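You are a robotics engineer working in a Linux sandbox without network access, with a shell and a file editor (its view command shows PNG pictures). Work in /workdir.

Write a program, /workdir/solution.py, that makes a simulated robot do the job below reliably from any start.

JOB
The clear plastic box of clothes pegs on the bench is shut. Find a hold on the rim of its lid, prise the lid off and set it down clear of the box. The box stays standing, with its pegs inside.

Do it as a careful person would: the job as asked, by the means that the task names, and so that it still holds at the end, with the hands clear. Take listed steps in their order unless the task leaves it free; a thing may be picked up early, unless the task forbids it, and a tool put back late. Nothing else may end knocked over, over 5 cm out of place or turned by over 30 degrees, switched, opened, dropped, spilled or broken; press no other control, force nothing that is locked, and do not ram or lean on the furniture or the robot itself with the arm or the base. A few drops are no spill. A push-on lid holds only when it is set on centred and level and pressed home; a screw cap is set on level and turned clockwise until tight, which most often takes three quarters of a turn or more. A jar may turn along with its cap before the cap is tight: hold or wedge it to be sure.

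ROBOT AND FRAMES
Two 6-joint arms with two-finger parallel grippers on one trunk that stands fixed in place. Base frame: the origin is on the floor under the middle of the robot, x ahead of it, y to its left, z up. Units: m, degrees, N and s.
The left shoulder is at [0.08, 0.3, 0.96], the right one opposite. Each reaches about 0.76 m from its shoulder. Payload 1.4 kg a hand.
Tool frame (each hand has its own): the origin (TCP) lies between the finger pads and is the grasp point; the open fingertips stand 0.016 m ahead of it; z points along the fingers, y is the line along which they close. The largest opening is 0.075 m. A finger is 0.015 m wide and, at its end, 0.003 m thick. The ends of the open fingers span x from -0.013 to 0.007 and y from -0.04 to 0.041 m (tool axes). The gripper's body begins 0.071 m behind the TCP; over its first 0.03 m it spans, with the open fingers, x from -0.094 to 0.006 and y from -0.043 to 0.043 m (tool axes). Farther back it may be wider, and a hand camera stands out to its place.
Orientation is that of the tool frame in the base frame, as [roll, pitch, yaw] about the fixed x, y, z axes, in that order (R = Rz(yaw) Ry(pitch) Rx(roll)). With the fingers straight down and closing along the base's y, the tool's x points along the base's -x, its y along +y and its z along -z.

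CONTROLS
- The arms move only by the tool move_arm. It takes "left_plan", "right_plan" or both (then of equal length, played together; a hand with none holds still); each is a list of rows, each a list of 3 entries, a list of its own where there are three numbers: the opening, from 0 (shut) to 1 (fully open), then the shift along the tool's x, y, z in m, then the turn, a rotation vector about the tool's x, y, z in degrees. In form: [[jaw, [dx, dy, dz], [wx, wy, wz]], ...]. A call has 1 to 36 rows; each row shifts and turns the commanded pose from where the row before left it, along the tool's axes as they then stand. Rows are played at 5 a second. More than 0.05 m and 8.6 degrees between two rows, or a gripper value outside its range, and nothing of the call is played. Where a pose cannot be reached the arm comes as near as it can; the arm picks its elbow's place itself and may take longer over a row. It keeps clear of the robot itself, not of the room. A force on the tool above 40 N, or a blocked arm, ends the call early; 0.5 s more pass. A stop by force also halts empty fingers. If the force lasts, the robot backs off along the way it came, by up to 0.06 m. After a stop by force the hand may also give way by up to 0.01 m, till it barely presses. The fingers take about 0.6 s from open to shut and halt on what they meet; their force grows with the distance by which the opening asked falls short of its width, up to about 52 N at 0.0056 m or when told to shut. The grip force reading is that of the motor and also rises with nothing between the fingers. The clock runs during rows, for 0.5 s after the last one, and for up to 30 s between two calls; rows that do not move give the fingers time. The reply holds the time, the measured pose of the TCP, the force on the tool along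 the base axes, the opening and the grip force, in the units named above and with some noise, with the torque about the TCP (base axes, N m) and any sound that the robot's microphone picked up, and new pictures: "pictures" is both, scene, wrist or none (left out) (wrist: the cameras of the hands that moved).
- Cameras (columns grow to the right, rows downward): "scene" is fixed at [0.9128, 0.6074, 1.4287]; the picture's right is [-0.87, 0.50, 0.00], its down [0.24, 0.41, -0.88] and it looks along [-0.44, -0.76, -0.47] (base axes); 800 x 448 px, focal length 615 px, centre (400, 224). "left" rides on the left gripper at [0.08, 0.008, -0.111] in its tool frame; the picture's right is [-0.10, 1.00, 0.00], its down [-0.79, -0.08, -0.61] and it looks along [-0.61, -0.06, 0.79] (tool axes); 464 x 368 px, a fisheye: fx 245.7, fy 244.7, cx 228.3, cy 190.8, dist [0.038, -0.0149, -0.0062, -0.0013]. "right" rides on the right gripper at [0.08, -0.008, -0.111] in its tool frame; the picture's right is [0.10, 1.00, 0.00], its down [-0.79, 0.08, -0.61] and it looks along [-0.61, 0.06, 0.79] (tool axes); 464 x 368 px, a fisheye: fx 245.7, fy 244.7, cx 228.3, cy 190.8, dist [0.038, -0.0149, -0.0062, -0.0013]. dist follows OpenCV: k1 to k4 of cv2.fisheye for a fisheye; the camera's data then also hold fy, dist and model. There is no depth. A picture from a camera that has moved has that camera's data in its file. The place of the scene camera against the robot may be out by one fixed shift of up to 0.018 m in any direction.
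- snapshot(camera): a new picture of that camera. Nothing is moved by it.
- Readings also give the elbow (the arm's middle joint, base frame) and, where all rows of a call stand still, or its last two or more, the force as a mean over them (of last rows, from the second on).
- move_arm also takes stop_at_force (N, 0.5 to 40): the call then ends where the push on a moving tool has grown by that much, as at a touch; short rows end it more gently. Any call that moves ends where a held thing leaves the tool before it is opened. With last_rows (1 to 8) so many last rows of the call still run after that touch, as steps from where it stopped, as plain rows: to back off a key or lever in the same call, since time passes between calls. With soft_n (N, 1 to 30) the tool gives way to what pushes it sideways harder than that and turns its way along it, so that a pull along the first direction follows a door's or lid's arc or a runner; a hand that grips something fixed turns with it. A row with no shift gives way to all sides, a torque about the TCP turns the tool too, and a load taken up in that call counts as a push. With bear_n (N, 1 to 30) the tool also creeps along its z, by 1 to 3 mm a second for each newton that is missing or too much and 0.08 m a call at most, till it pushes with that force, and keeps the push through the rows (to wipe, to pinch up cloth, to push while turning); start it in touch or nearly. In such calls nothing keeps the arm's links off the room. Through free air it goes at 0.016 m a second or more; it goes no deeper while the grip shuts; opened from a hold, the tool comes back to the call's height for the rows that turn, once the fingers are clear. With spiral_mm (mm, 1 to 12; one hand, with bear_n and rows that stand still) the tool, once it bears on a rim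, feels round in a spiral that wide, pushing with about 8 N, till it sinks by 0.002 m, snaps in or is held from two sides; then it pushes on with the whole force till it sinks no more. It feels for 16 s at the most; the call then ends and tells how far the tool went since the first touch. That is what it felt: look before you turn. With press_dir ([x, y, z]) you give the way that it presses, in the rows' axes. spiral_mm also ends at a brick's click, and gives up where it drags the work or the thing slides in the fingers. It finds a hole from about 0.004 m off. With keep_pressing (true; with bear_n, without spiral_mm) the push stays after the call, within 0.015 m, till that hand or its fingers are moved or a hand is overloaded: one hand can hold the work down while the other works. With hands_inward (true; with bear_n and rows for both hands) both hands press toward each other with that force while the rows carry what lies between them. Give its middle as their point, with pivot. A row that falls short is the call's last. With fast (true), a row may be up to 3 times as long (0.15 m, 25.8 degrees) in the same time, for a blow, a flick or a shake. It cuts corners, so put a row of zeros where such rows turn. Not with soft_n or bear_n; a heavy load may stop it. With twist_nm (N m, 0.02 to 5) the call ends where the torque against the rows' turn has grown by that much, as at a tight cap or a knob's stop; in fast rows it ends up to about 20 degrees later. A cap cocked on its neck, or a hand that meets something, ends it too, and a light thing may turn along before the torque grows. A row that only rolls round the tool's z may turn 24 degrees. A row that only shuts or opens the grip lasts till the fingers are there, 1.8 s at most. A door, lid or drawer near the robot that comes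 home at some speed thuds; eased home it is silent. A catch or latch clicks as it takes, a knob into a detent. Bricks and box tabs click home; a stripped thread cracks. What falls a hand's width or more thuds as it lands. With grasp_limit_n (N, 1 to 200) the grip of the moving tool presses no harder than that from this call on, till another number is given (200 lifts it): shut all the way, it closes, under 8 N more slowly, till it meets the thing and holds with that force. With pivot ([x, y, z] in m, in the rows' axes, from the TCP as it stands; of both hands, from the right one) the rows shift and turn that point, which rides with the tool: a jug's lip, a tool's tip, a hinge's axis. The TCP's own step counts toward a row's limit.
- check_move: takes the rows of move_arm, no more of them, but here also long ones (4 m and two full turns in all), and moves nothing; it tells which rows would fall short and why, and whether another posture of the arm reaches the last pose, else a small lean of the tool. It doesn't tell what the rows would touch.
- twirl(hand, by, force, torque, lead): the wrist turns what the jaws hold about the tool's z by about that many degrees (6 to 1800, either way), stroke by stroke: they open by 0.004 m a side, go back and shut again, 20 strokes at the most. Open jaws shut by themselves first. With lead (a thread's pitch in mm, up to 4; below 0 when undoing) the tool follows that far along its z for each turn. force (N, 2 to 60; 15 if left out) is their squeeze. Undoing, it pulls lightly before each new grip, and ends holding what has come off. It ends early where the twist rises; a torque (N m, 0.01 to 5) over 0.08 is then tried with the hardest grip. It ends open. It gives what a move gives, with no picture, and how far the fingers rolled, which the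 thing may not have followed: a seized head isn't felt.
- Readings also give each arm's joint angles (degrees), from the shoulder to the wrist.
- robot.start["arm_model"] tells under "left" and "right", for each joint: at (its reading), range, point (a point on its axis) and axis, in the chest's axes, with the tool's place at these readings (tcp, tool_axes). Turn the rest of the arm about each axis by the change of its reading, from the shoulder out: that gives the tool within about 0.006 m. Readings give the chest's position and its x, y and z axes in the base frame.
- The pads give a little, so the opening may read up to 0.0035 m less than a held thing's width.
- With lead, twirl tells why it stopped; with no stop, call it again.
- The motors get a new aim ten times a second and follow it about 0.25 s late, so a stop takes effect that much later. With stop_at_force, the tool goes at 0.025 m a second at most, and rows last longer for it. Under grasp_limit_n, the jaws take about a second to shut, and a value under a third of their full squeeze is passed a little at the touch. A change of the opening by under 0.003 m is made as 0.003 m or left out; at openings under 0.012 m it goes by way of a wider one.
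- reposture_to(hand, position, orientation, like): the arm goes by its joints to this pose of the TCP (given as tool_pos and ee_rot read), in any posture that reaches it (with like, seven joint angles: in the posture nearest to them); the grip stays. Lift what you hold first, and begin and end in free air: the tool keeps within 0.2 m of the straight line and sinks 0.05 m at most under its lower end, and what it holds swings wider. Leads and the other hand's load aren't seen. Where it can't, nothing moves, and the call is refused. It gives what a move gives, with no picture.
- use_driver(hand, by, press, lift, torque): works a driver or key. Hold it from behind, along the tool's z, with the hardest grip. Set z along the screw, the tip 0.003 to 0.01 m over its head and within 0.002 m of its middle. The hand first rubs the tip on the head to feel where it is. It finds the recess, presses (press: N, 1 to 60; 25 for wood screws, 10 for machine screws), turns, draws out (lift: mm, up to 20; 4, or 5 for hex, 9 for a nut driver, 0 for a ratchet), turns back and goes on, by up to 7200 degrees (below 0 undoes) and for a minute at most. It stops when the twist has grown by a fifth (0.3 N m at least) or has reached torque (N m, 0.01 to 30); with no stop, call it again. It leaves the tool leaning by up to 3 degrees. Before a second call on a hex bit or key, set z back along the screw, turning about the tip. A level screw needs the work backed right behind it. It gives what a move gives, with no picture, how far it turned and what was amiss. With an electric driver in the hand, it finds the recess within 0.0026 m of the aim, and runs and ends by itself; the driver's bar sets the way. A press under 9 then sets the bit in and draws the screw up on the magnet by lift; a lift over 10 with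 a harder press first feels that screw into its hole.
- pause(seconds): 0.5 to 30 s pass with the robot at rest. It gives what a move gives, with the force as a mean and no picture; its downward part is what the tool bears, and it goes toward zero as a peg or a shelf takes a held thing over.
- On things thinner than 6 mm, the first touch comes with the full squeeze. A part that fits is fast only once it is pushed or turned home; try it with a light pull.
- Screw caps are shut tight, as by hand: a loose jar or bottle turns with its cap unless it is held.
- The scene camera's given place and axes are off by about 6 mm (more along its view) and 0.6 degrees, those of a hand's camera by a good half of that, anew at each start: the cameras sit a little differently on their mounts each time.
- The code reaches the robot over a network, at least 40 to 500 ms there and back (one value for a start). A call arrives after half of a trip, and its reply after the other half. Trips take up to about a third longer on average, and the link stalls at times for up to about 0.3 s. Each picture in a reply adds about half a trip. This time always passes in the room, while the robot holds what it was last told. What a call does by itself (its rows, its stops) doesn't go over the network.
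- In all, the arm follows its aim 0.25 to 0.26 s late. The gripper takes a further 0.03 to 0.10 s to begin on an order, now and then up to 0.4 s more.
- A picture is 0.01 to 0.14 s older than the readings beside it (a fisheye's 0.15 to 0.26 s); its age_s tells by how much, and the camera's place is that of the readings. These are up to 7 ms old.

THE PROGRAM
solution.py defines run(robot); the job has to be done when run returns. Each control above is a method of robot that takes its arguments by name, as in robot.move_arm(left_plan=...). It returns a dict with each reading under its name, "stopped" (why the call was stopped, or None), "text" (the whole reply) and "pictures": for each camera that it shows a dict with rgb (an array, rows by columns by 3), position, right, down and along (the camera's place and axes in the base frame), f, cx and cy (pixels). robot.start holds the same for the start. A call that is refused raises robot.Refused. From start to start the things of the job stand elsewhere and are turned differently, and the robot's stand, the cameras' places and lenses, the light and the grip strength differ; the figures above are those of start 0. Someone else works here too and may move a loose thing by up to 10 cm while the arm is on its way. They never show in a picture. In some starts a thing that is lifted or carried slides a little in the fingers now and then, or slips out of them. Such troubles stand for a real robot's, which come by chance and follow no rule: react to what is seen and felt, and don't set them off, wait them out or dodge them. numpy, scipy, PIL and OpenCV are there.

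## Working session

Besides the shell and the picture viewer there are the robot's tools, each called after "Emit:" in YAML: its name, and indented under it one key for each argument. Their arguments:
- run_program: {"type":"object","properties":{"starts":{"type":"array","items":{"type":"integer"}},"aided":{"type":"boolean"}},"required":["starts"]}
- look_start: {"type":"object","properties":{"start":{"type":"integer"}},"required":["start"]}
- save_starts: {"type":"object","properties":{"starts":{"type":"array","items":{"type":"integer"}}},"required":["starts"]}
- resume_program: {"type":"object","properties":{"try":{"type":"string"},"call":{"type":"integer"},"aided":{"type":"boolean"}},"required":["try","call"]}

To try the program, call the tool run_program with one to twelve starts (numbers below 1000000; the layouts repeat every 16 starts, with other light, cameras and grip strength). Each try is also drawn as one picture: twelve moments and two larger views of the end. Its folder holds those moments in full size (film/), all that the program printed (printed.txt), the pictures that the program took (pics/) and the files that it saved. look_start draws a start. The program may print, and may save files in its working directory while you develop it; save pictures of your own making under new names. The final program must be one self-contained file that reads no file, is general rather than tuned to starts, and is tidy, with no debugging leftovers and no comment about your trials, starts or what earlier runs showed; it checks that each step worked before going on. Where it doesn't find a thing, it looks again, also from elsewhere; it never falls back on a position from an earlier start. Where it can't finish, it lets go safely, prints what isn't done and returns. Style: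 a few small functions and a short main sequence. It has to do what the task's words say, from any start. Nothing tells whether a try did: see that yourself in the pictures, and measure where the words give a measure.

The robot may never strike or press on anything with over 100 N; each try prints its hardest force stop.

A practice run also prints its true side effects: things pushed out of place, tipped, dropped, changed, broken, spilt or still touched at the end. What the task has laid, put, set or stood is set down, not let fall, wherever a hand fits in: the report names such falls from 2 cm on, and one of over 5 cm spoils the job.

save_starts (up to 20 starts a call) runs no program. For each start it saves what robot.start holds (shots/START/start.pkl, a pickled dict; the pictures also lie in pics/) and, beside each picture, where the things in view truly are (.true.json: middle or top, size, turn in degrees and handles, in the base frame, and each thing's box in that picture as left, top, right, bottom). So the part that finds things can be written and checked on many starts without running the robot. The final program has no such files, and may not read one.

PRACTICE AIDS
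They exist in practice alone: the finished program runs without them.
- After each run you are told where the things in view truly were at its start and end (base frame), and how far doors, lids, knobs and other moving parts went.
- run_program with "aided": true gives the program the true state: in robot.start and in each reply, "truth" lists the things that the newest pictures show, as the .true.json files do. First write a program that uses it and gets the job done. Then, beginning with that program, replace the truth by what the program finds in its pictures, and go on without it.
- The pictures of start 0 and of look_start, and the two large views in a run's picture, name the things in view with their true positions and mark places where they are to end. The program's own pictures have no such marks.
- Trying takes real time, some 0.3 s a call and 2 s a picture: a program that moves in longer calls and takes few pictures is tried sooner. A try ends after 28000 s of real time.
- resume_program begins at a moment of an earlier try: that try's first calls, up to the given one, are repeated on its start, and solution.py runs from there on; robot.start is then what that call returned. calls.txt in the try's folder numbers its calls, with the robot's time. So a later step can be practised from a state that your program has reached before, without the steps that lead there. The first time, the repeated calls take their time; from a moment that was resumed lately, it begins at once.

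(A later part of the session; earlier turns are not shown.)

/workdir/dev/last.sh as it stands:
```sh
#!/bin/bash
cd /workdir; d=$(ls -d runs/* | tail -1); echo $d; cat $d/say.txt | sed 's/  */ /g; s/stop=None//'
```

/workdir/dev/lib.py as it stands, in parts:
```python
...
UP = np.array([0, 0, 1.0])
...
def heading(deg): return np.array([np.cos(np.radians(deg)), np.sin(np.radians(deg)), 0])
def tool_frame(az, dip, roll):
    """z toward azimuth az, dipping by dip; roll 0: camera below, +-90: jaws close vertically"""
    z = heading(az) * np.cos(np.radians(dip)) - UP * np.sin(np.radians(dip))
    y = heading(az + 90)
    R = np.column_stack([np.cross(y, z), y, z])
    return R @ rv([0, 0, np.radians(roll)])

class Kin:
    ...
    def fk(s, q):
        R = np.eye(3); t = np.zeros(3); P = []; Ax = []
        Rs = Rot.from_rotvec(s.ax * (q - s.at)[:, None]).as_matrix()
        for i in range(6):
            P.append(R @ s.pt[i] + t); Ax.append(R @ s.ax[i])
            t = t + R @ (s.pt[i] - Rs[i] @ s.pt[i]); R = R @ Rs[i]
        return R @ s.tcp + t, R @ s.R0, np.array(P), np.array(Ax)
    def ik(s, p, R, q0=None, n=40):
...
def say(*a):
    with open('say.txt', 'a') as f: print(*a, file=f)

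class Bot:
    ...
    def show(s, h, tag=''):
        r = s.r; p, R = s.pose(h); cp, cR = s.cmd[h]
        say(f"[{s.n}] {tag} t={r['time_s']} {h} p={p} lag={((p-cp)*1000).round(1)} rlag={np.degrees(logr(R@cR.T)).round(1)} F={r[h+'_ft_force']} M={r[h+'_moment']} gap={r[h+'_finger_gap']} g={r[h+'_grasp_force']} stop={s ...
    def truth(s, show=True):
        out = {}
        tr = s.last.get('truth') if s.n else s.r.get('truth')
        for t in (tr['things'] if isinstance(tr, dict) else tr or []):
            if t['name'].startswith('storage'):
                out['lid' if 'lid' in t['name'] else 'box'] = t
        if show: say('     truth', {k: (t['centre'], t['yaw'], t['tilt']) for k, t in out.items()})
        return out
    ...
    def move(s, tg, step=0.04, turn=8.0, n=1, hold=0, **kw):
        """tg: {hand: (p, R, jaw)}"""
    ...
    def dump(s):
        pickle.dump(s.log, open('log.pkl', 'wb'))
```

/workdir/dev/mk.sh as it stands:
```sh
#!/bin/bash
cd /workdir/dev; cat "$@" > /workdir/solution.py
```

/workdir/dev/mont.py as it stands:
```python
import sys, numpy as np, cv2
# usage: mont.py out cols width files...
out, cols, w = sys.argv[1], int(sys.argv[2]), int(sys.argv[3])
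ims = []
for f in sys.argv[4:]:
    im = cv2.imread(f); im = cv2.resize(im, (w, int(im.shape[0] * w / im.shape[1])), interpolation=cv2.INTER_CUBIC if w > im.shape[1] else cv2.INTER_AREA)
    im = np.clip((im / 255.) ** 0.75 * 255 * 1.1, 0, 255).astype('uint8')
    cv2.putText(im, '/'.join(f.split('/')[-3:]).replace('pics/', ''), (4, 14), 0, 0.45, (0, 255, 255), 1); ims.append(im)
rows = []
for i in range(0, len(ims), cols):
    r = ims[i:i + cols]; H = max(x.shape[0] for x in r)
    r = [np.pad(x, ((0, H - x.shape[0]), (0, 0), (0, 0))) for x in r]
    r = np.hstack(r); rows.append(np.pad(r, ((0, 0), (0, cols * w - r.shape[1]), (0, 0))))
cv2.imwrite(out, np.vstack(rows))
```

```bash
cd /workdir; dev/last.sh; d=$(ls -d runs/* | tail -1); python3 dev/mont.py pics/v.png 2 600 $(ls $d/pics/*right.png | tail -1) $d/film/11*
```

```text
runs/004_start15
[2] above t=26.1 left p=[0.5308 0.0836 1.022 ] lag=[0.8 3.6 2. ] rlag=[-0.1 -0.6 0.6] F=[-7.6, 2.5, -3.5] M=[-0.01, -0.09, 0.11] gap=0.0 g=42.7  
 truth {'box': ([0.563, 0.026, 0.898], 1.0, 1), 'lid': ([0.564, 0.026, 0.961], 1.0, 1)}
[3] near t=28.0 left p=[0.5309 0.0608 0.9862] lag=[0.9 0.8 6.2] rlag=[-0.4 -0.6 -0.3] F=[0.0, 0.6, 2.0] M=[0.06, 0.09, -0.08] gap=0.0 g=42.3  
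[4] press t=29.9 left p=[0.5322 0.0598 0.9742] lag=[ 2.2 -0.2 9.2] rlag=[-0.7 -1. -0.3] F=[0.0, -0.6, 2.5] M=[0.01, 0.06, -0.09] gap=0.0 g=42.1  
[5] press t=31.8 left p=[0.5388 0.0555 0.9731] lag=[ 8.8 -4.5 23.1] rlag=[-1.9 -3.5 -0.3] F=[0.8, -0.1, 2.9] M=[-0.05, -0.08, -0.04] gap=0.0 g=42.5  
[6] press t=33.7 left p=[0.5438 0.0539 0.9716] lag=[13.8 -6.1 36.6] rlag=[-3.1 -5.9 -0.3] F=[-1.4, 0.1, 4.5] M=[-0.13, 0.01, 0.0] gap=0.0 g=42.5  
[7] press t=35.6 left p=[0.5495 0.05 0.9704] lag=[ 19.5 -10. 50.4] rlag=[-4.3 -8.2 -0.4] F=[-1.3, 1.1, 7.0] M=[-0.12, 0.06, 0.0] gap=0.0 g=42.4  
[8] press t=37.6 left p=[0.5556 0.0469 0.9692] lag=[ 25.6 -13.1 64.2] rlag=[ -5.2 -10.7 -0.6] F=[-1.8, 0.7, 7.9] M=[-0.07, 0.06, -0.06] gap=0.0 g=41.8  
[9] press t=39.5 left p=[0.5614 0.0435 0.9678] lag=[ 31.4 -16.5 77.8] rlag=[ -6.4 -13.4 -0.7] F=[-1.4, 0.7, 9.0] M=[-0.14, 0.05, -0.05] gap=0.0 g=42.3  
 truth {'box': ([0.564, 0.025, 0.898], 0.0, 1), 'lid': ([0.565, 0.025, 0.961], 0.0, 1)}
[11] up t=41.9 right p=[ 0.4718 -0.0317 0.9556] lag=[ 0.2 -0.8 -21.5] rlag=[-2.1 2.9 0. ] F=[0.4, 0.3, 0.1] M=[0.27, -0.13, -0.02] gap=0.0136 g=11.6  
[11] t=41.9 left p=[0.5615 0.0436 0.9671] lag=[ 31.5 -16.4 77.1] rlag=[ -6.3 -13.3 -0.7] F=[-1.8, 1.2, 8.9] M=[-0.1, 0.03, 0.04] gap=0.0 g=41.7  
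 truth {'box': ([0.565, 0.026, 0.897], 1.0, 0), 'lid': ([0.565, 0.026, 0.96], 1.0, 0)}
[12] up t=44.0 right p=[ 0.4708 -0.0319 0.9576] lag=[ -0.8 -1. -39.5] rlag=[-4.2 5.4 0.4] F=[2.3, 1.6, -2.0] M=[0.28, -0.06, -0.03] gap=0.0143 g=14.3  
[12] t=44.0 left p=[0.5616 0.0432 0.9675] lag=[ 31.6 -16.8 77.5] rlag=[ -6.4 -13.4 -0.8] F=[-1.2, 0.0, 9.3] M=[-0.15, 0.07, -0.03] gap=0.0 g=42.1  
 truth {'box': ([0.564, 0.025, 0.897], 0.0, 0), 'lid': ([0.565, 0.025, 0.96], 0.0, 0)}
[13] up t=46.0 right p=[ 0.4701 -0.0326 0.962 ] lag=[ -1.5 -1.7 -55.1] rlag=[-6.2 7.6 0.6] F=[3.2, 2.2, -9.8] M=[0.21, 0.06, 0.01] gap=0.0147 g=17.9  
[13] t=46.0 left p=[0.5619 0.0423 0.9689] lag=[ 31.9 -17.7 78.9] rlag=[ -6.7 -13.7 -1. ] F=[-2.0, 1.8, 9.4] M=[-0.1, 0.21, -0.04] gap=0.0 g=41.9  
 truth {'box': ([0.563, 0.023, 0.899], 0.0, 1), 'lid': ([0.565, 0.024, 0.962], 0.0, 1)}
[14] up t=48.2 right p=[ 0.4684 -0.0347 0.9707] lag=[ -3.2 -3.8 -66.4] rlag=[-7.5 9. 0.5] F=[3.1, 0.8, -10.9] M=[0.34, 0.04, 0.08] gap=0.0145 g=17.3  
[14] t=48.2 left p=[0.5622 0.0398 0.9727] lag=[ 32.2 -20.2 82.7] rlag=[ -7.4 -14.3 -1.6] F=[-3.0, 1.7, 9.3] M=[-0.13, 0.27, -0.13] gap=0.0 g=42.5  
 truth {'box': ([0.562, 0.017, 0.904], -1.0, 3), 'lid': ([0.564, 0.02, 0.967], -1.0, 3)}
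[15] up t=50.3 right p=[ 0.468 -0.0362 0.9772] lag=[ -3.6 -5.3 -79.9] rlag=[-9.2 10.7 0.5] F=[3.3, 0.3, -11.3] M=[0.18, 0.09, 0.15] gap=0.0145 g=16.9  
[15] t=50.3 left p=[0.5622 0.0385 0.9756] lag=[ 32.2 -21.5 85.6] rlag=[ -8. -14.5 -1.5] F=[-3.4, 2.1, 8.9] M=[-0.12, 0.36, -0.22] gap=0.0 g=42.4  
 truth {'box': ([0.562, 0.013, 0.908], -1.0, 5), 'lid': ([0.564, 0.019, 0.97], -1.0, 6)}
[16] up t=52.5 right p=[ 0.4688 -0.0377 0.9878] lag=[ -2.8 -6.8 -89.3] rlag=[-10.9 11.9 0.3] F=[3.4, -0.7, -12.9] M=[0.12, 0.11, 0.08] gap=0.014 g=13.6  
[16] t=52.5 left p=[0.5634 0.0373 0.9804] lag=[ 33.4 -22.7 90.4] rlag=[ -8.6 -15.2 -1.8] F=[-3.7, 1.9, 9.6] M=[-0.16, 0.37, -0.22] gap=0.0 g=42.0  
 truth {'box': ([0.564, 0.005, 0.915], -1.0, 10), 'lid': ([0.565, 0.017, 0.976], -1.0, 10)}
[17] up t=54.7 right p=[ 0.4685 -0.0385 0.9963] lag=[ -3.1 -7.6 -100.8] rlag=[-12.9 13.4 0.3] F=[3.2, -0.3, -13.7] M=[-0.04, 0.09, 0.06] gap=0.0138 g=12.3  
[17] t=54.7 left p=[0.5636 0.0356 0.9839] lag=[ 33.6 -24.4 93.9] rlag=[ -9. -15.6 -2. ] F=[-3.4, 2.3, 10.7] M=[-0.24, 0.36, -0.21] gap=0.0 g=42.4  
 truth {'box': ([0.565, -0.001, 0.92], -1.0, 14), 'lid': ([0.565, 0.015, 0.981], -1.0, 14)}
```

View /workdir/pics/v.png

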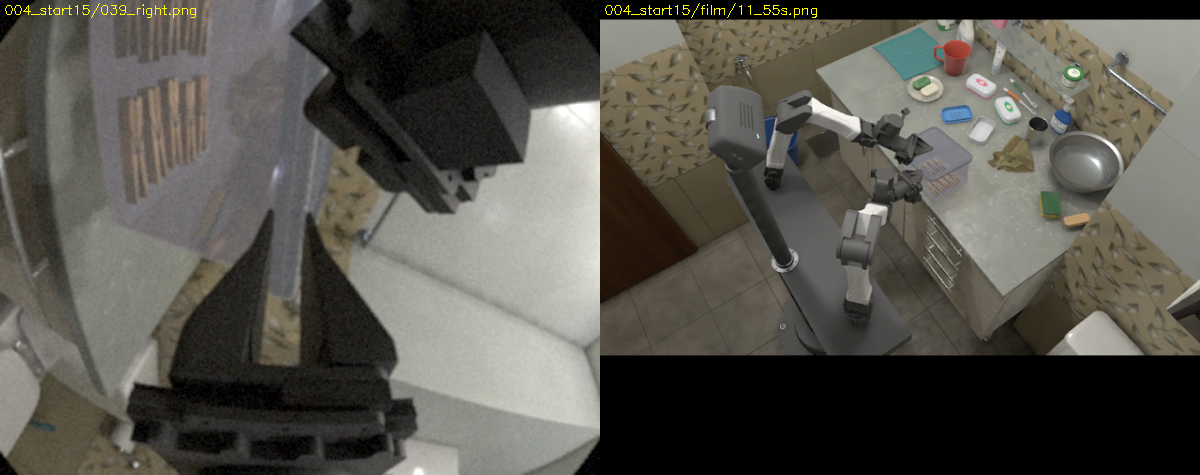

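```bash
cd /workdir; python3 -c "
import pickle,numpy as np,cv2
from PIL import Image
out=[]
for s,(a,b,c,d) in [(0,(300,60,460,240)),(3,(210,180,470,440)),(2,(310,200,560,448)),(11,(140,30,340,230))]:
    im=pickle.load(open(f'shots/{s}/start.pkl','rb'))['pictures']['scene']['rgb'][b:d,a:c]
    im=np.clip((im/255.)**0.55*1.3*255,0,255).astype('uint8')
    out.append(cv2.resize(im,(400,420),interpolation=cv2.INTER_CUBIC))
Image.fromarray(np.hstack(out)).save('pics/z.png')
"
cd dev; python3 - <<'E'
from lib import *
st=pickle.load(open('../shots/15/start.pkl','rb'))
L=pickle.load(open('../runs/004_start15/log.pkl','rb'))
k=Kin(st,'left')
R=tool_frame(-45,45,90)
for i in [2,4,6,8]:
    r=L[i]; p=np.array([0.53,0.06,0.98-0.015*(i-2)])
    q=np.radians(np.array(r['left_joint angles'])[k.idx]); qc,e=k.ik(p,R,q)
    pp,RR,P,Ax=k.fk(q); J=np.vstack([np.cross(Ax,pp-P).T,Ax.T])
    tau=J.T@np.r_[r['left_ft_force'],r['left_moment']]
    print(np.degrees(q-qc).round(1),tau.round(2), (pp-r['left_tool_pos']).round(4))
k=Kin(st,'right')
for i in [10,12,14,16]:
    r=L[i]; p=np.array([0.4716,-0.0312,0.9571+0.02*(i-9)])
    q=np.radians(np.array(r['right_joint angles'])[k.idx]); qc,e=k.ik(p,Rot.from_euler('xyz',L[0]['right_ee_rot'],degrees=True).as_matrix(),q)
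    pp,RR,P,Ax=k.fk(q); J=np.vstack([np.cross(Ax,pp-P).T,Ax.T])
    tau=J.T@np.r_[r['right_ft_force'],r['right_moment']]
    print(np.degrees(q-qc).round(1),tau.round(2))
E
```

```text
[-0.2 -0.5 -0.3  0.2 -0.5 -0.3] [-0.2  -0.92 -0.68 -0.2   0.05 -0.09] [ 0.     -0.0003  0.0001]
[-0.1 -1.1 -1.  -1.8 -0.4 -0.3] [-0.11 -1.59 -1.51 -0.76  0.02 -0.16] [-0.0001  0.0002 -0.0003]
[-0.1 -2.5 -1.5 -5.2 -0.4 -0.4] [-0.21 -3.73 -2.66 -1.18  0.02 -0.1 ] [-0.0002  0.0001  0.0005]
[-0.1 -3.4 -2.  -9.1 -0.3 -1. ] [ 0.06 -4.92 -3.61 -1.76 -0.09 -0.21] [0.0001 0.0004 0.0004]
[-0.1  1.4  0.   2.4 -0.1  0.5] [-0.   -0.33 -0.43 -0.31 -0.02  0.28]
[-0.3  3.1  0.6  6.4 -0.9  0.6] [ 0.06  4.45  2.6   1.94 -0.4  -0.19]
[-0.5  4.2  1.9  8.3 -1.   0.4] [-0.6   5.19  3.78  2.28 -0.31 -0.3 ]
[-0.7  4.9  2.6 10.5 -0.9 -1. ] [-0.9   6.46  5.31  2.89 -0.2  -0.59]
```

View /workdir/pics/z.png

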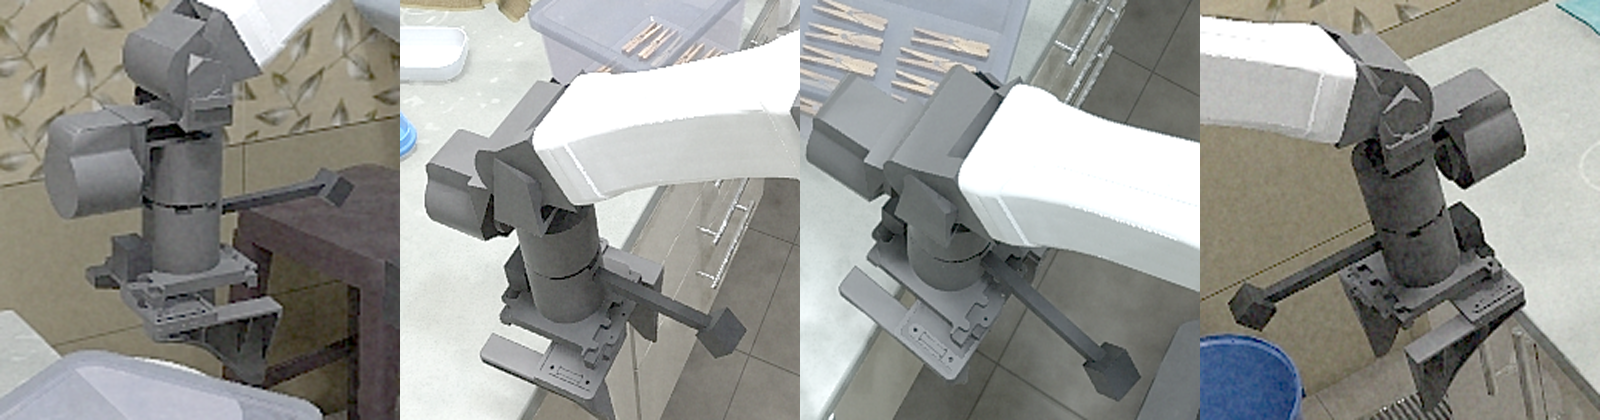

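```bash
cd /workdir/dev && cat > e4.py <<'E'
def run(robot):
    b = Bot(robot); h = 'right'; g = 'left'
    R = tool_frame(-45, 20, 0); z = R[:, 2]; d = heading(-45)
    corner = np.array([0.492, 0.124, 0.90])
    b.move({g: ([0.38, 0.3, 0.96], tool_frame(0, 55, 0), 1.0)})
    b.move({g: (corner - 0.06 * d - 0.016 * z, R, 1.0)}, pictures='both'); b.show(g, 'pre'); b.truth()
    b.move({g: (corner + 0.026 * d - 0.016 * z, R, 1.0)}, step=0.01, pictures='both'); b.show(g, 'in'); b.truth()
    for j in (0.8, 0.7, 0.6, 0.5, 0.4, 0.2, 0):
        b.move({g: (None, None, j)}, n=3, hold=2, pictures='wrist'); b.show(g, f'jaw {j}'); b.truth()
    for i in range(2):
        b.move({g: (b.cmd[g][0] + UP * 0.02, None, None)}, step=0.005, hold=2, pictures='wrist'); b.show(g, 'up'); b.truth()
    b.dump()
E
./mk.sh lib.py e4.py
```

```text
(no output)
```

Emit:
resume_program:
  try: "003_start15"
  call: 12
  aided: true

```text
start 15: the program ran to its end; ended at 44 s after 12 calls; force stops 0; side effects: peg box/cap is still touched; picture: runs/005_start15/film.png
truly, at the start (base frame, m): storage box middle [0.56, 0.026, 0.897], turned 0.0 degrees; peg jaw middle [0.509, 0.079, 0.844], turned to -0.0 degrees (shut 0.0, open 14.0); clothes peg middle [0.514, 0.075, 0.844], turned 93.0 degrees; peg jaw middle [0.533, 0.073, 0.844], turned to -0.0 degrees (shut 0.0, open 14.0); clothes peg middle [0.538, 0.069, 0.844], turned 91.0 degrees; peg jaw middle [0.557, 0.076, 0.844], turned to -0.0 degrees (shut 0.0, open 14.0); clothes peg middle [0.562, 0.072, 0.844], turned 89.0 degrees; peg jaw middle [0.581, 0.079, 0.844], turned to -0.0 degrees (shut 0.0, open 14.0); clothes peg middle [0.586, 0.075, 0.844], turned 87.0 degrees; peg jaw middle [0.508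, -0.018, 0.844], turned to -0.0 degrees (shut 0.0, open 14.0); clothes peg middle [0.514, -0.023, 0.844], turned 87.0 degrees; peg jaw middle [0.605, 0.073, 0.844], turned to -0.0 degrees (shut 0.0, open 14.0); clothes peg middle [0.61, 0.068, 0.844], turned 85.0 degrees; peg jaw middle [0.532, -0.016, 0.844], turned to -0.0 degrees (shut 0.0, open 14.0); clothes peg middle [0.538, -0.02, 0.844], turned 93.0 degrees; storage box lid middle [0.56, 0.026, 0.96], turned 0.0 degrees
truly, at the end (base frame, m): storage box middle [0.577, 0.005, 0.898], turned -1.0 degrees; peg jaw middle [0.522, 0.064, 0.846], turned to -0.0 degrees (shut 0.0, open 14.0); clothes peg middle [0.528, 0.06, 0.847], turned 93.0 degrees; peg jaw middle [0.546, 0.058, 0.846], turned to -0.0 degrees (shut 0.0, open 14.0); storage box lid middle [0.578, 0.005, 0.961], turned -1.0 degrees; clothes peg middle [0.552, 0.054, 0.846], turned 90.0 degrees; peg jaw middle [0.57, 0.061, 0.845], turned to -0.0 degrees (shut 0.0, open 14.0); peg jaw middle [0.522, -0.034, 0.846], turned to -0.0 degrees (shut 0.0, open 14.0); clothes peg middle [0.576, 0.056, 0.846], turned 89.0 degrees; clothes peg middle [0.527, -0.039, 0.847], turned 86.0 degrees; peg jaw middle [0.593, 0.064, 0.845], turned to -0.0 degrees (shut 0.0, open 14.0); peg jaw middle [0.545, -0.031, 0.846], turned to -0.0 degrees (shut 0.0, open 14.0); clothes peg middle [0.55, -0.035, 0.846], turned 93.0 degrees; clothes peg middle [0.599, 0.059, 0.845], turned 87.0 degrees; peg jaw middle [0.568, -0.028, 0.845], turned to -0.0 degrees (shut 0.0, open 14.0); peg jaw middle [0.617, 0.058, 0.845], turned to -0.0 degrees (shut 0.0, open 14.0)
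truly, parts that move: peg jaw turns from 0 (shut) to 14 (open) degrees: -0 at the start, -0 to -0 on the way, -0 at the end; peg jaw turns from 0 (shut) to 14 (open) degrees: -0 at the start, -0 to -0 on the way, -0 at the end; peg jaw turns from 0 (shut) to 14 (open) degrees: -0 at the start, -0 to -0 on the way, -0 at the end; peg jaw turns from 0 (shut) to 14 (open) degrees: -0 at the start, -0 to -0 on the way, -0 at the end; peg jaw turns from 0 (shut) to 14 (open) degrees: -0 at the start, -0 to -0 on the way, -0 at the end; peg jaw turns from 0 (shut) to 14 (open) degrees: -0 at the start, -0 to -0 on the way, -0 at the end; peg jaw turns from 0 (shut) to 14 (open) degrees: -0 at the start, -0 to -0 on the way, -0 at the end; peg jaw turns from 0 (shut) to 14 (open) degrees: -0 at the start, -0 to -0 on the way, -0 at the end
```

```bash
cd /workdir; dev/last.sh; d=$(ls -d runs/* | tail -1); python3 dev/mont.py pics/v.png 3 464 $(ls $d/pics/*left.png | sed -n '2p;3p;5p;7p;9p;12p')
```

```text
runs/005_start15
[2] pre t=22.7 left p=[0.4414 0.1779 0.9091] lag=[2.5 0.8 3.6] rlag=[-0. -0.3 0.9] F=[-0.5, 1.2, 2.7] M=[0.0, 0.1, 0.06] gap=0.075 g=0.1  
 truth {'box': ([0.564, 0.026, 0.897], 1.0, 0), 'lid': ([0.564, 0.026, 0.96], 1.0, 0)}
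[3] in t=25.3 left p=[0.4986 0.116 0.9076] lag=[-1.2 -0.2 2.1] rlag=[-0. -0.5 0.1] F=[-5.0, 2.4, 1.8] M=[-0.03, -0.08, -0.08] gap=0.075 g=0.1  
 truth {'box': ([0.564, 0.026, 0.897], 1.0, 0), 'lid': ([0.564, 0.026, 0.96], 1.0, 0)}
[4] jaw 0.8 t=27.4 left p=[0.4985 0.1161 0.9073] lag=[-1.3 -0.1 1.8] rlag=[-0. -0.3 0.3] F=[-3.3, 2.0, 0.9] M=[-0.02, -0.03, -0.01] gap=0.06 g=0.0  
 truth {'box': ([0.567, 0.02, 0.897], -1.0, 0), 'lid': ([0.567, 0.02, 0.96], -1.0, 0)}
[5] jaw 0.7 t=29.4 left p=[0.4989 0.1161 0.9069] lag=[-0.9 -0.1 1.4] rlag=[ 0. -0.3 0.4] F=[-2.8, 1.3, 1.4] M=[0.02, 0.04, 0.0] gap=0.052 g=0.1  
 truth {'box': ([0.57, 0.016, 0.897], -1.0, 0), 'lid': ([0.57, 0.016, 0.96], -1.0, 0)}
[6] jaw 0.6 t=31.3 left p=[0.4987 0.1161 0.9069] lag=[-1.1 -0.1 1.4] rlag=[ 0. -0.3 0.3] F=[-3.1, 0.7, 0.4] M=[-0.04, 0.05, 0.04] gap=0.0451 g=0.1  
 truth {'box': ([0.571, 0.013, 0.897], -1.0, 0), 'lid': ([0.571, 0.013, 0.96], -1.0, 0)}
[7] jaw 0.5 t=33.3 left p=[0.4986 0.1163 0.9066] lag=[-1.2 0.1 1.1] rlag=[ 0.1 -0.2 0.3] F=[-2.8, 0.9, 0.4] M=[-0.02, 0.02, 0.07] gap=0.037 g=0.0  
 truth {'box': ([0.574, 0.01, 0.897], -2.0, 0), 'lid': ([0.574, 0.01, 0.96], -2.0, 0)}
[8] jaw 0.4 t=35.3 left p=[0.4986 0.1156 0.9064] lag=[-1.2 -0.6 0.9] rlag=[ 0.1 -0.3 0.5] F=[-2.6, 1.4, 0.5] M=[0.02, -0.01, 0.0] gap=0.0299 g=0.0  
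 truth {'box': ([0.575, 0.008, 0.897], -2.0, 0), 'lid': ([0.575, 0.008, 0.96], -2.0, 0)}
[9] jaw 0.2 t=37.2 left p=[0.4986 0.1159 0.906 ] lag=[-1.2 -0.3 0.5] rlag=[ 0.2 -0.2 0.4] F=[-2.6, 1.5, 0.7] M=[0.02, -0.01, 0.06] gap=0.015 g=0.0  
 truth {'box': ([0.578, 0.005, 0.897], -2.0, 0), 'lid': ([0.578, 0.005, 0.96], -2.0, 0)}
[10] jaw 0 t=39.2 left p=[0.4989 0.116 0.9063] lag=[-0.9 -0.2 0.8] rlag=[ 0.1 -0.3 0.3] F=[-3.1, 1.3, 0.4] M=[-0.02, -0.02, 0.05] gap=0.0 g=42.0  
 truth {'box': ([0.578, 0.005, 0.897], -2.0, 0), 'lid': ([0.578, 0.005, 0.96], -2.0, 0)}
[11] up t=41.4 left p=[0.499 0.1168 0.9196] lag=[-0.8 0.6 -5.9] rlag=[0.2 0.6 0.1] F=[-0.6, -1.0, -2.9] M=[0.0, -0.1, 0.01] gap=0.0 g=42.0  
 truth {'box': ([0.578, 0.005, 0.897], -2.0, 0), 'lid': ([0.578, 0.005, 0.96], -2.0, 0)}
[12] up t=43.6 left p=[0.4945 0.1178 0.9291] lag=[ -5.3 1.6 -16.4] rlag=[0.7 2.6 0. ] F=[0.3, -0.8, -5.0] M=[-0.02, -0.06, 0.03] gap=0.0 g=42.4  
 truth {'box': ([0.577, 0.005, 0.898], -1.0, 1), 'lid': ([0.578, 0.005, 0.961], -1.0, 1)}
```

View /workdir/pics/v.png

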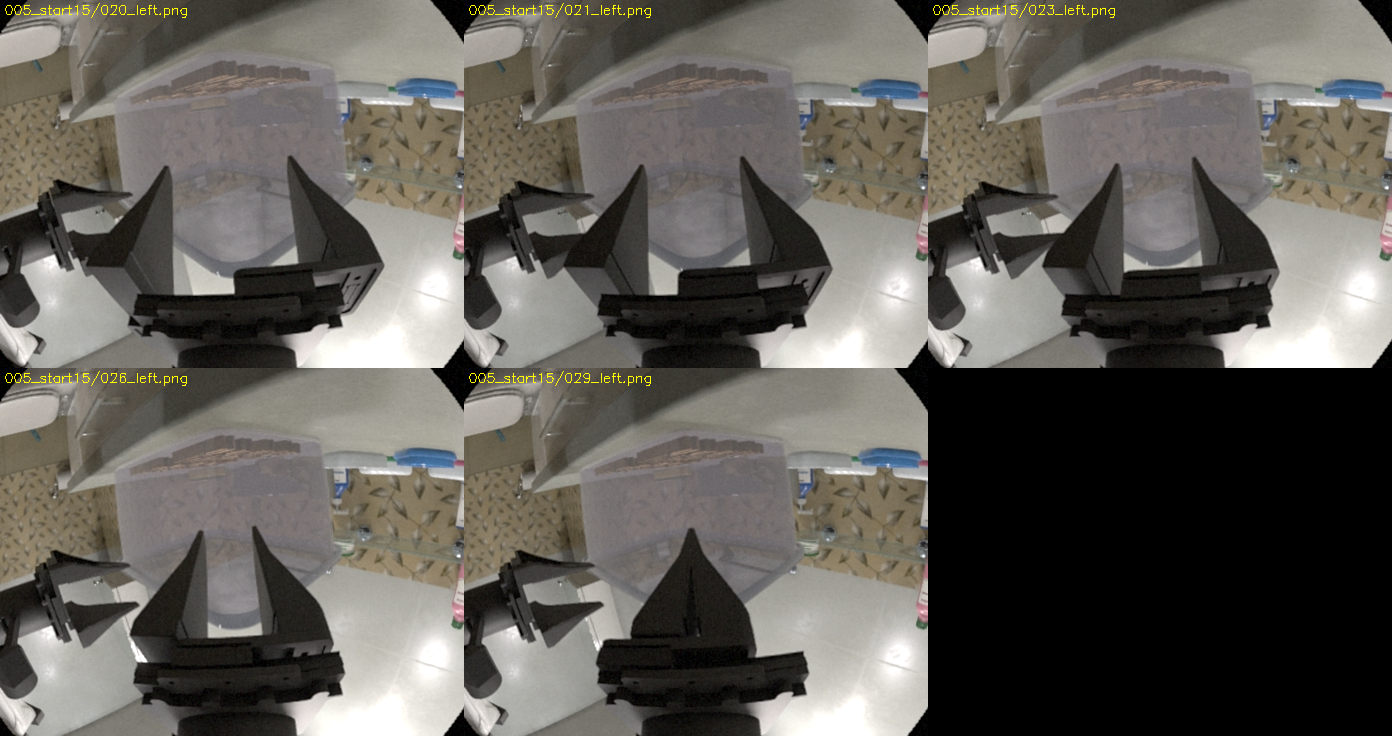

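```bash
cd /workdir/dev && cat >> lib.py <<'E'

KP = np.array([80, 80, 80, 10, 10, 10.])
def joints(b, h): return np.radians(np.array(b.r[h + '_joint angles'])[[0, 1, 3, 4, 5, 6]])
def loaded(k, p, R, f, at, m=np.zeros(3), q0=None):
    """commanded pose for which the tool rests at p, R while pushing with f at point at, and moment m"""
    q, e = k.ik(p, R, q0)
    pp, RR, P, Ax = k.fk(q)
    tau = np.cross(Ax, at - P) @ f + Ax @ m
    qc = q + tau / KP
    if e > 1e-3 or (qc < k.rng[:, 0]).any() or (qc > k.rng[:, 1]).any(): say('LIMIT', e, np.degrees(q).round(), np.degrees(qc).round())
    return k.fk(qc)[:2]
E
python3 - <<'E'
from lib import *
st=pickle.load(open('../shots/15/start.pkl','rb'))
for side,y,s in (('right',-0.093,1),('left',0.145,-1)):
  k=Kin(st,side)
  for az in (60,75,90):
    for dip,roll in ((0,90),(0,-90),(20,0)):
        q,e=k.ik(np.array([0.53,y,0.96]),tool_frame(az*s,dip,roll),n=100); print(side,az,dip,roll,np.degrees(q).round(),round(e,4))
E
```

```text
right 60 0 90 [  6.  42. 113. -65.  35.  90.] 0.0
right 60 0 -90 [ 14.  33. 132. -75.  44. -90.] 0.0
right 60 20 0 [ 12.  22. 108. -12.  46. -21.] 0.0
right 75 0 90 [  4.  48. 100. -58.  19.  90.] 0.0001
right 75 0 -90 [  9.  37. 124. -71.  24. -90.] 0.0
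right 75 20 0 [  9.  29.  95.   8.  31. -37.] 0.0
right 90 0 90 [  5.  56.  84. -50.   5.  90.] 0.0001
right 90 0 -90 [  5.  42. 113. -65.   5. -90.] 0.0001
right 90 20 0 [  8.  42.  68.  49.  21. -68.] 0.0
left 60 0 90 [  5.  32. 134. -76.  35. -90.] 0.0
left 60 0 -90 [ -1.  41. 114. -65.  29.  90.] 0.0
left 60 20 0 [  5.  20. 109.  -7.  39. -26.] 0.0
left 75 0 90 [  1.  36. 125. -72.  16. -90.] 0.0
left 75 0 -90 [ -2.  48. 100. -58.  13.  90.] 0.0001
left 75 20 0 [  2.  29.  93.  19.  26. -47.] 0.0
left 90 0 90 [ -1.  48. 112. -88.   2. -66.] 0.0268
left 90 0 -90 [ -1.  77.  23.  88.   2. -14.] 0.0249
left 90 20 0 [  2.  47.  59.  69.  20. -85.] 0.0001
```

```bash
cd /workdir/dev && cat > e5.py <<'E'
def run(robot):
    b = Bot(robot); A = 'right'; B = 'left'
    kA, kB = Kin(robot.start, A), Kin(robot.start, B)
    Y = np.array([0, 1., 0])
    RA = tool_frame(80, 0, -90); RB = tool_frame(-70, 0, 90)
    tipA = np.array([0.53, -0.077, 0.950]); tipB = np.array([0.53, 0.129, 0.94])
    def tcpA(R, gap, tip=tipA): return tip - 0.016 * R[:, 2] + UP * gap / 2
    pB = tipB - 0.016 * RB[:, 2]
    b.move({A: ([0.38, -0.3, 1.0], tool_frame(0, 55, 0), 0.4), B: ([0.38, 0.3, 1.0], tool_frame(0, 55, 0), 0.0)})
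    b.move({A: (tcpA(RA, 0.024) - 0.06 * Y, RA, 0.4), B: (pB + 0.06 * Y, RB, 0)}, pictures='both'); b.show(A, 'pre'); b.show(B); b.truth()
    b.move({A: (tcpA(RA, 0.02) - 0.005 * Y, RA, 0.4), B: (pB + 0.005 * Y, RB, 0)}, step=0.01, pictures='wrist'); b.show(A, 'in'); b.show(B); b.truth()
    def sq(N, R, gap, jaw, tag, pics='wrist', n=4):
        a = loaded(kA, tcpA(R, gap), R, N * Y, tipA, q0=joints(b, A)); c = loaded(kB, pB, RB, -N * Y, tipB, q0=joints(b, B))
        b.move({A: (*a, jaw), B: (*c, 0)}, step=0.005, n=n, hold=2, pictures=pics); b.show(A, tag); b.show(B); b.truth()
    sq(6, RA, 0.02, 0.4, 'N6')
    sq(6, RA, 0.013, 0.0, 'pinch')
    sq(12, RA, 0.013, 0.15, 'N12')
    sq(20, RA, 0.03, 0.4, 'N20')
    for dip in (5, 10, 15, 20, 25):
        sq(20, tool_frame(80, dip, -90), 0.03, 0.4, f'dip{dip}')
    b.dump()
E
./mk.sh lib.py e5.py
```

```text
(no output)
```

Emit:
run_program:
  starts: [15]
  aided: true

```text
start 15: the program ran to its end; ended at 27 s after 12 calls; force stops 1, the hardest at 40 N; side effects: peg box is still touched; peg box/cap is still touched; picture: runs/006_start15/film.png
truly, at the start (base frame, m): storage box middle [0.56, 0.026, 0.897], turned 0.0 degrees; peg jaw middle [0.509, 0.079, 0.844], turned to -0.0 degrees (shut 0.0, open 14.0); clothes peg middle [0.514, 0.075, 0.844], turned 93.0 degrees; peg jaw middle [0.533, 0.073, 0.844], turned to -0.0 degrees (shut 0.0, open 14.0); clothes peg middle [0.538, 0.069, 0.844], turned 91.0 degrees; peg jaw middle [0.557, 0.076, 0.844], turned to -0.0 degrees (shut 0.0, open 14.0); clothes peg middle [0.562, 0.072, 0.844], turned 89.0 degrees; peg jaw middle [0.581, 0.079, 0.844], turned to -0.0 degrees (shut 0.0, open 14.0); clothes peg middle [0.586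, 0.075, 0.844], turned 87.0 degrees; peg jaw middle [0.508, -0.018, 0.844], turned to -0.0 degrees (shut 0.0, open 14.0); clothes peg middle [0.514, -0.023, 0.844], turned 87.0 degrees; peg jaw middle [0.605, 0.073, 0.844], turned to -0.0 degrees (shut 0.0, open 14.0); clothes peg middle [0.61, 0.068, 0.844], turned 85.0 degrees; peg jaw middle [0.532, -0.016, 0.844], turned to -0.0 degrees (shut 0.0, open 14.0); clothes peg middle [0.538, -0.02, 0.844], turned 93.0 degrees; storage box lid middle [0.56, 0.026, 0.96], turned 0.0 degrees
truly, at the end (base frame, m): storage box middle [0.568, 0.029, 0.899], turned 2.0 degrees; clothes peg middle [0.521, 0.075, 0.845], turned 96.0 degrees; peg jaw middle [0.515, 0.079, 0.845], turned to -0.0 degrees (shut 0.0, open 14.0); storage box lid middle [0.568, 0.03, 0.961], turned 2.0 degrees; peg jaw middle [0.539, 0.074, 0.845], turned to -0.0 degrees (shut 0.0, open 14.0); clothes peg middle [0.545, 0.07, 0.845], turned 94.0 degrees; peg jaw middle [0.563, 0.077, 0.845], turned to -0.0 degrees (shut 0.0, open 14.0); clothes peg middle [0.569, 0.073, 0.845], turned 92.0 degrees; clothes peg middle [0.524, -0.025, 0.847], turned 89.0 degrees; peg jaw middle [0.587, 0.082, 0.845], turned to -0.0 degrees (shut 0.0, open 14.0); peg jaw middle [0.519, -0.021, 0.846], turned to -0.0 degrees (shut 0.0, open 14.0); peg jaw middle [0.542, -0.017, 0.846], turned to -0.0 degrees (shut 0.0, open 14.0); clothes peg middle [0.548, -0.021, 0.847], turned 96.0 degrees; clothes peg middle [0.592, 0.077, 0.845], turned 90.0 degrees; peg jaw middle [0.566, -0.013, 0.846], turned to -0.0 degrees (shut 0.0, open 14.0); clothes peg middle [0.572, -0.017, 0.847], turned 94.0 degrees
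truly, parts that move: peg jaw turns from 0 (shut) to 14 (open) degrees: -0 at the start, -0 to -0 on the way, -0 at the end; peg jaw turns from 0 (shut) to 14 (open) degrees: -0 at the start, -0 to -0 on the way, -0 at the end; peg jaw turns from 0 (shut) to 14 (open) degrees: -0 at the start, -0 to -0 on the way, -0 at the end; peg jaw turns from 0 (shut) to 14 (open) degrees: -0 at the start, -0 to -0 on the way, -0 at the end; peg jaw turns from 0 (shut) to 14 (open) degrees: -0 at the start, -0 to -0 on the way, -0 at the end; peg jaw turns from 0 (shut) to 14 (open) degrees: -0 at the start, -0 to -0 on the way, -0 at the end; peg jaw turns from 0 (shut) to 14 (open) degrees: -0 at the start, -0 to -0 on the way, -0 at the end; peg jaw turns from 0 (shut) to 14 (open) degrees: -0 at the start, -0 to -0 on the way, -0 at the end
```

```bash
cd /workdir; dev/last.sh; d=$(ls -d runs/* | tail -1); python3 dev/mont.py pics/v.png 3 464 $(ls $d/pics/*right.png | sed -n '3p;5p;7p;9p;12p') $(ls $d/pics/*left.png | tail -1)
```

```text
runs/006_start15
[2] pre t=6.2 right p=[ 0.5255 -0.1519 0.9641] lag=[-1.7 0.9 2.1] rlag=[ 0.1 -0.2 -0.4] F=[-4.3, 0.9, 2.6] M=[0.01, 0.07, -0.07] gap=0.0306 g=0.1  
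[2] t=6.2 left p=[0.5236 0.2024 0.9432] lag=[-0.9 -1.6 3.2] rlag=[-0.2 -0.1 0.3] F=[-2.7, -0.8, 0.1] M=[-0.01, -0.08, 0.08] gap=0.0 g=41.7  
 truth {'box': ([0.56, 0.026, 0.897], 0.0, 0), 'lid': ([0.56, 0.026, 0.96], 0.0, 0)}
[3] in t=8.3 right p=[ 0.5274 -0.1049 0.9648] lag=[ 0.2 -7.1 4.8] rlag=[ 0.2 -0.6 -1. ] F=[-3.5, -2.2, 2.1] M=[-0.03, -0.02, 0.05] gap=0.0306 g=0.1  
[3] t=8.3 left p=[0.527 0.1546 0.9434] lag=[2.5 5.6 3.4] rlag=[-0.4 -0.4 0.8] F=[0.6, 1.7, 0.4] M=[-0.04, 0.01, -0.06] gap=0.0 g=41.2  
 truth {'box': ([0.564, 0.031, 0.897], -1.0, 0), 'lid': ([0.564, 0.031, 0.96], -1.0, 0)}
[4] N6 t=11.0 right p=[ 0.5289 -0.1025 0.9649] lag=[ 16. -29. 4.1] rlag=[ 0.1 -1.1 -5.8] F=[-1.9, -10.3, 1.7] M=[-0.15, -0.02, 0.1] gap=0.0306 g=0.0  
[4] t=11.0 left p=[0.5261 0.1523 0.9434] lag=[16.4 30.1 3.2] rlag=[-0. -1.2 6.3] F=[0.7, 7.9, -1.3] M=[-0.02, -0.07, -0.17] gap=0.0 g=41.3  
 truth {'box': ([0.566, 0.032, 0.897], 0.0, 0), 'lid': ([0.566, 0.032, 0.96], 0.0, 0)}
[5] pinch t=13.2 right p=[ 0.5312 -0.1028 0.9569] lag=[ 18.3 -29.3 -0.3] rlag=[-0.1 0.3 -6.5] F=[-2.1, -9.0, 0.7] M=[-0.02, -0.06, 0.09] gap=0.0 g=37.5  
[5] t=13.2 left p=[0.5264 0.1516 0.9433] lag=[16.7 29.4 3.1] rlag=[ 0. -1.1 6.3] F=[-0.5, 8.9, -0.7] M=[-0.08, 0.13, -0.1] gap=0.0 g=41.4  
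 truth {'box': ([0.567, 0.03, 0.9], 1.0, 2), 'lid': ([0.567, 0.032, 0.963], 1.0, 2)}
[6] N12 t=15.6 right p=[ 0.5319 -0.1017 0.956 ] lag=[ 34.3 -46.4 -1.9] rlag=[ -0.2 0. -11.2] F=[-1.9, -15.1, -1.1] M=[0.01, -0.03, 0.1] gap=0.011 g=0.0  
[6] t=15.6 left p=[0.526 0.1496 0.9439] lag=[32.4 47.7 3.5] rlag=[-0. -1.4 11.7] F=[-0.4, 14.9, -0.5] M=[-0.05, 0.07, -0.09] gap=0.0 g=41.3  
 truth {'box': ([0.568, 0.032, 0.897], 1.0, 0), 'lid': ([0.568, 0.032, 0.96], 1.0, 0)}
[7] N20 t=16.7 right p=[ 0.5352 -0.1013 0.9596] lag=[ 59.1 -68.4 -7.9] rlag=[ -0.2 -0.9 -18. ] F=[4.0, -0.7, -3.5] M=[0.02, -0.1, -0.12] gap=0.0262 g=0.1 stop=stopped in row 2 (right hand): the force on the tool passed its limit at 40 N (the readings are from after the stop); the commanded pose is now the measured one ['stops so far: 1, the hardest at 40 N', 'stopped in row 2 (right hand): the force on the tool passed its limit at 40 N (the readings are from after the stop); the commanded pose is now the measured one']
[7] t=16.7 left p=[0.5289 0.1499 0.9443] lag=[58.4 72.8 3.6] rlag=[-0.1 -1.5 20.4] F=[1.0, 2.3, 1.4] M=[0.01, 0.04, 0.1] gap=0.0 g=41.4 stop=stopped in row 2 (right hand): the force on the tool passed its limit at 40 N (the readings are from after the stop); the commanded pose is now the measured one ['stops so far: 1, the hardest at 40 N', 'stopped in row 2 (right hand): the force on the tool passed its limit at 40 N (the readings are from after the stop); the commanded pose is now the measured one']
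 truth {'box': ([0.57, 0.029, 0.897], 3.0, 0), 'lid': ([0.57, 0.029, 0.96], 3.0, 0)}
[8] dip5 t=18.8 right p=[ 0.5326 -0.101 0.9597] lag=[ 56.8 -68.9 -18. ] rlag=[ -0.2 0.6 -17.6] F=[0.6, -0.6, -2.7] M=[0.03, -0.05, -0.13] gap=0.0299 g=0.1  ['stops so far: 1, the hardest at 40 N']
[8] t=18.8 left p=[0.5279 0.1496 0.9441] lag=[57.3 72.5 3.4] rlag=[-0.1 -1.5 20.1] F=[0.1, 0.5, 0.5] M=[0.03, -0.02, 0.09] gap=0.0 g=41.3  ['stops so far: 1, the hardest at 40 N']
 truth {'box': ([0.569, 0.029, 0.897], 3.0, 0), 'lid': ([0.569, 0.029, 0.96], 3.0, 0)}
LIMIT 0.001732247343215667 [ 8. 27. 116. -23. 20. -118.] [ 14. 27. 116. -25. 10. -119.]
[9] dip10 t=20.9 right p=[ 0.5317 -0.1008 0.9642] lag=[ 54.8 -70.4 -22.7] rlag=[ -0.5 1.6 -16.9] F=[0.2, -0.8, -2.9] M=[0.03, 0.02, -0.04] gap=0.0301 g=0.5  ['stops so far: 1, the hardest at 40 N']
[9] t=20.9 left p=[0.5277 0.1495 0.9441] lag=[57.1 72.4 3.4] rlag=[-0.1 -1.5 20. ] F=[0.3, 0.4, 0.3] M=[0.01, -0.04, 0.14] gap=0.0 g=41.5  ['stops so far: 1, the hardest at 40 N']
 truth {'box': ([0.568, 0.029, 0.897], 3.0, 0), 'lid': ([0.568, 0.029, 0.96], 3.0, 0)}
LIMIT 0.03565378402711432 [ 8. 25. 112. -7. 23. -118.] [ 15. 25. 111. -9. 12. -119.]
[10] dip15 t=22.9 right p=[ 0.5332 -0.1002 0.9647] lag=[ 55.8 -71.7 -23.5] rlag=[ -0.6 1.3 -17.1] F=[0.4, -1.6, -2.3] M=[-0.02, -0.03, 0.04] gap=0.0301 g=0.4  ['stops so far: 1, the hardest at 40 N']
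[10] t=22.9 left p=[0.5276 0.1493 0.9441] lag=[57. 72.2 3.4] rlag=[-0.1 -1.5 19.9] F=[-0.1, 0.7, 0.4] M=[-0.01, -0.09, 0.09] gap=0.0 g=41.2  ['stops so far: 1, the hardest at 40 N']
 truth {'box': ([0.568, 0.029, 0.897], 3.0, 0), 'lid': ([0.568, 0.029, 0.96], 3.0, 0)}
LIMIT 0.05955606985505976 [ 9. 24. 108. 6. 27. -118.] [ 16. 24. 107. 4. 15. -119.]
[11] dip20 t=25.0 right p=[ 0.5334 -0.0996 0.9639] lag=[ 56.4 -73.6 -27.2] rlag=[ -0.9 1.7 -17.7] F=[0.4, -1.9, -3.3] M=[0.0, -0.08, 0.07] gap=0.0301 g=0.8  ['stops so far: 1, the hardest at 40 N']
[11] t=25.0 left p=[0.5275 0.1494 0.9441] lag=[56.9 72.3 3.4] rlag=[-0.1 -1.5 19.9] F=[-0.5, 0.7, 0.1] M=[0.02, -0.01, 0.11] gap=0.0 g=41.5  ['stops so far: 1, the hardest at 40 N']
 truth {'box': ([0.568, 0.028, 0.897], 2.0, 0), 'lid': ([0.568, 0.028, 0.96], 2.0, 0)}
LIMIT 0.07604773013604987 [ 10. 24. 103. 17. 32. -118.] [ 17. 24. 103. 14. 18. -120.]
[12] dip25 t=27.0 right p=[ 0.535 -0.0977 0.9667] lag=[ 58.1 -75. -28.3] rlag=[ -1.3 2.1 -18.1] F=[1.3, -3.0, -2.9] M=[0.02, -0.01, 0.11] gap=0.0301 g=0.5  ['stops so far: 1, the hardest at 40 N']
[12] t=27.0 left p=[0.5281 0.1505 0.9442] lag=[57.5 73.4 3.5] rlag=[-0.1 -1.5 20. ] F=[0.7, 0.8, 0.0] M=[0.04, -0.03, 0.04] gap=0.0 g=41.3  ['stops so far: 1, the hardest at 40 N']
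 truth {'box': ([0.568, 0.029, 0.899], 2.0, 1), 'lid': ([0.568, 0.03, 0.961], 2.0, 1)}
```

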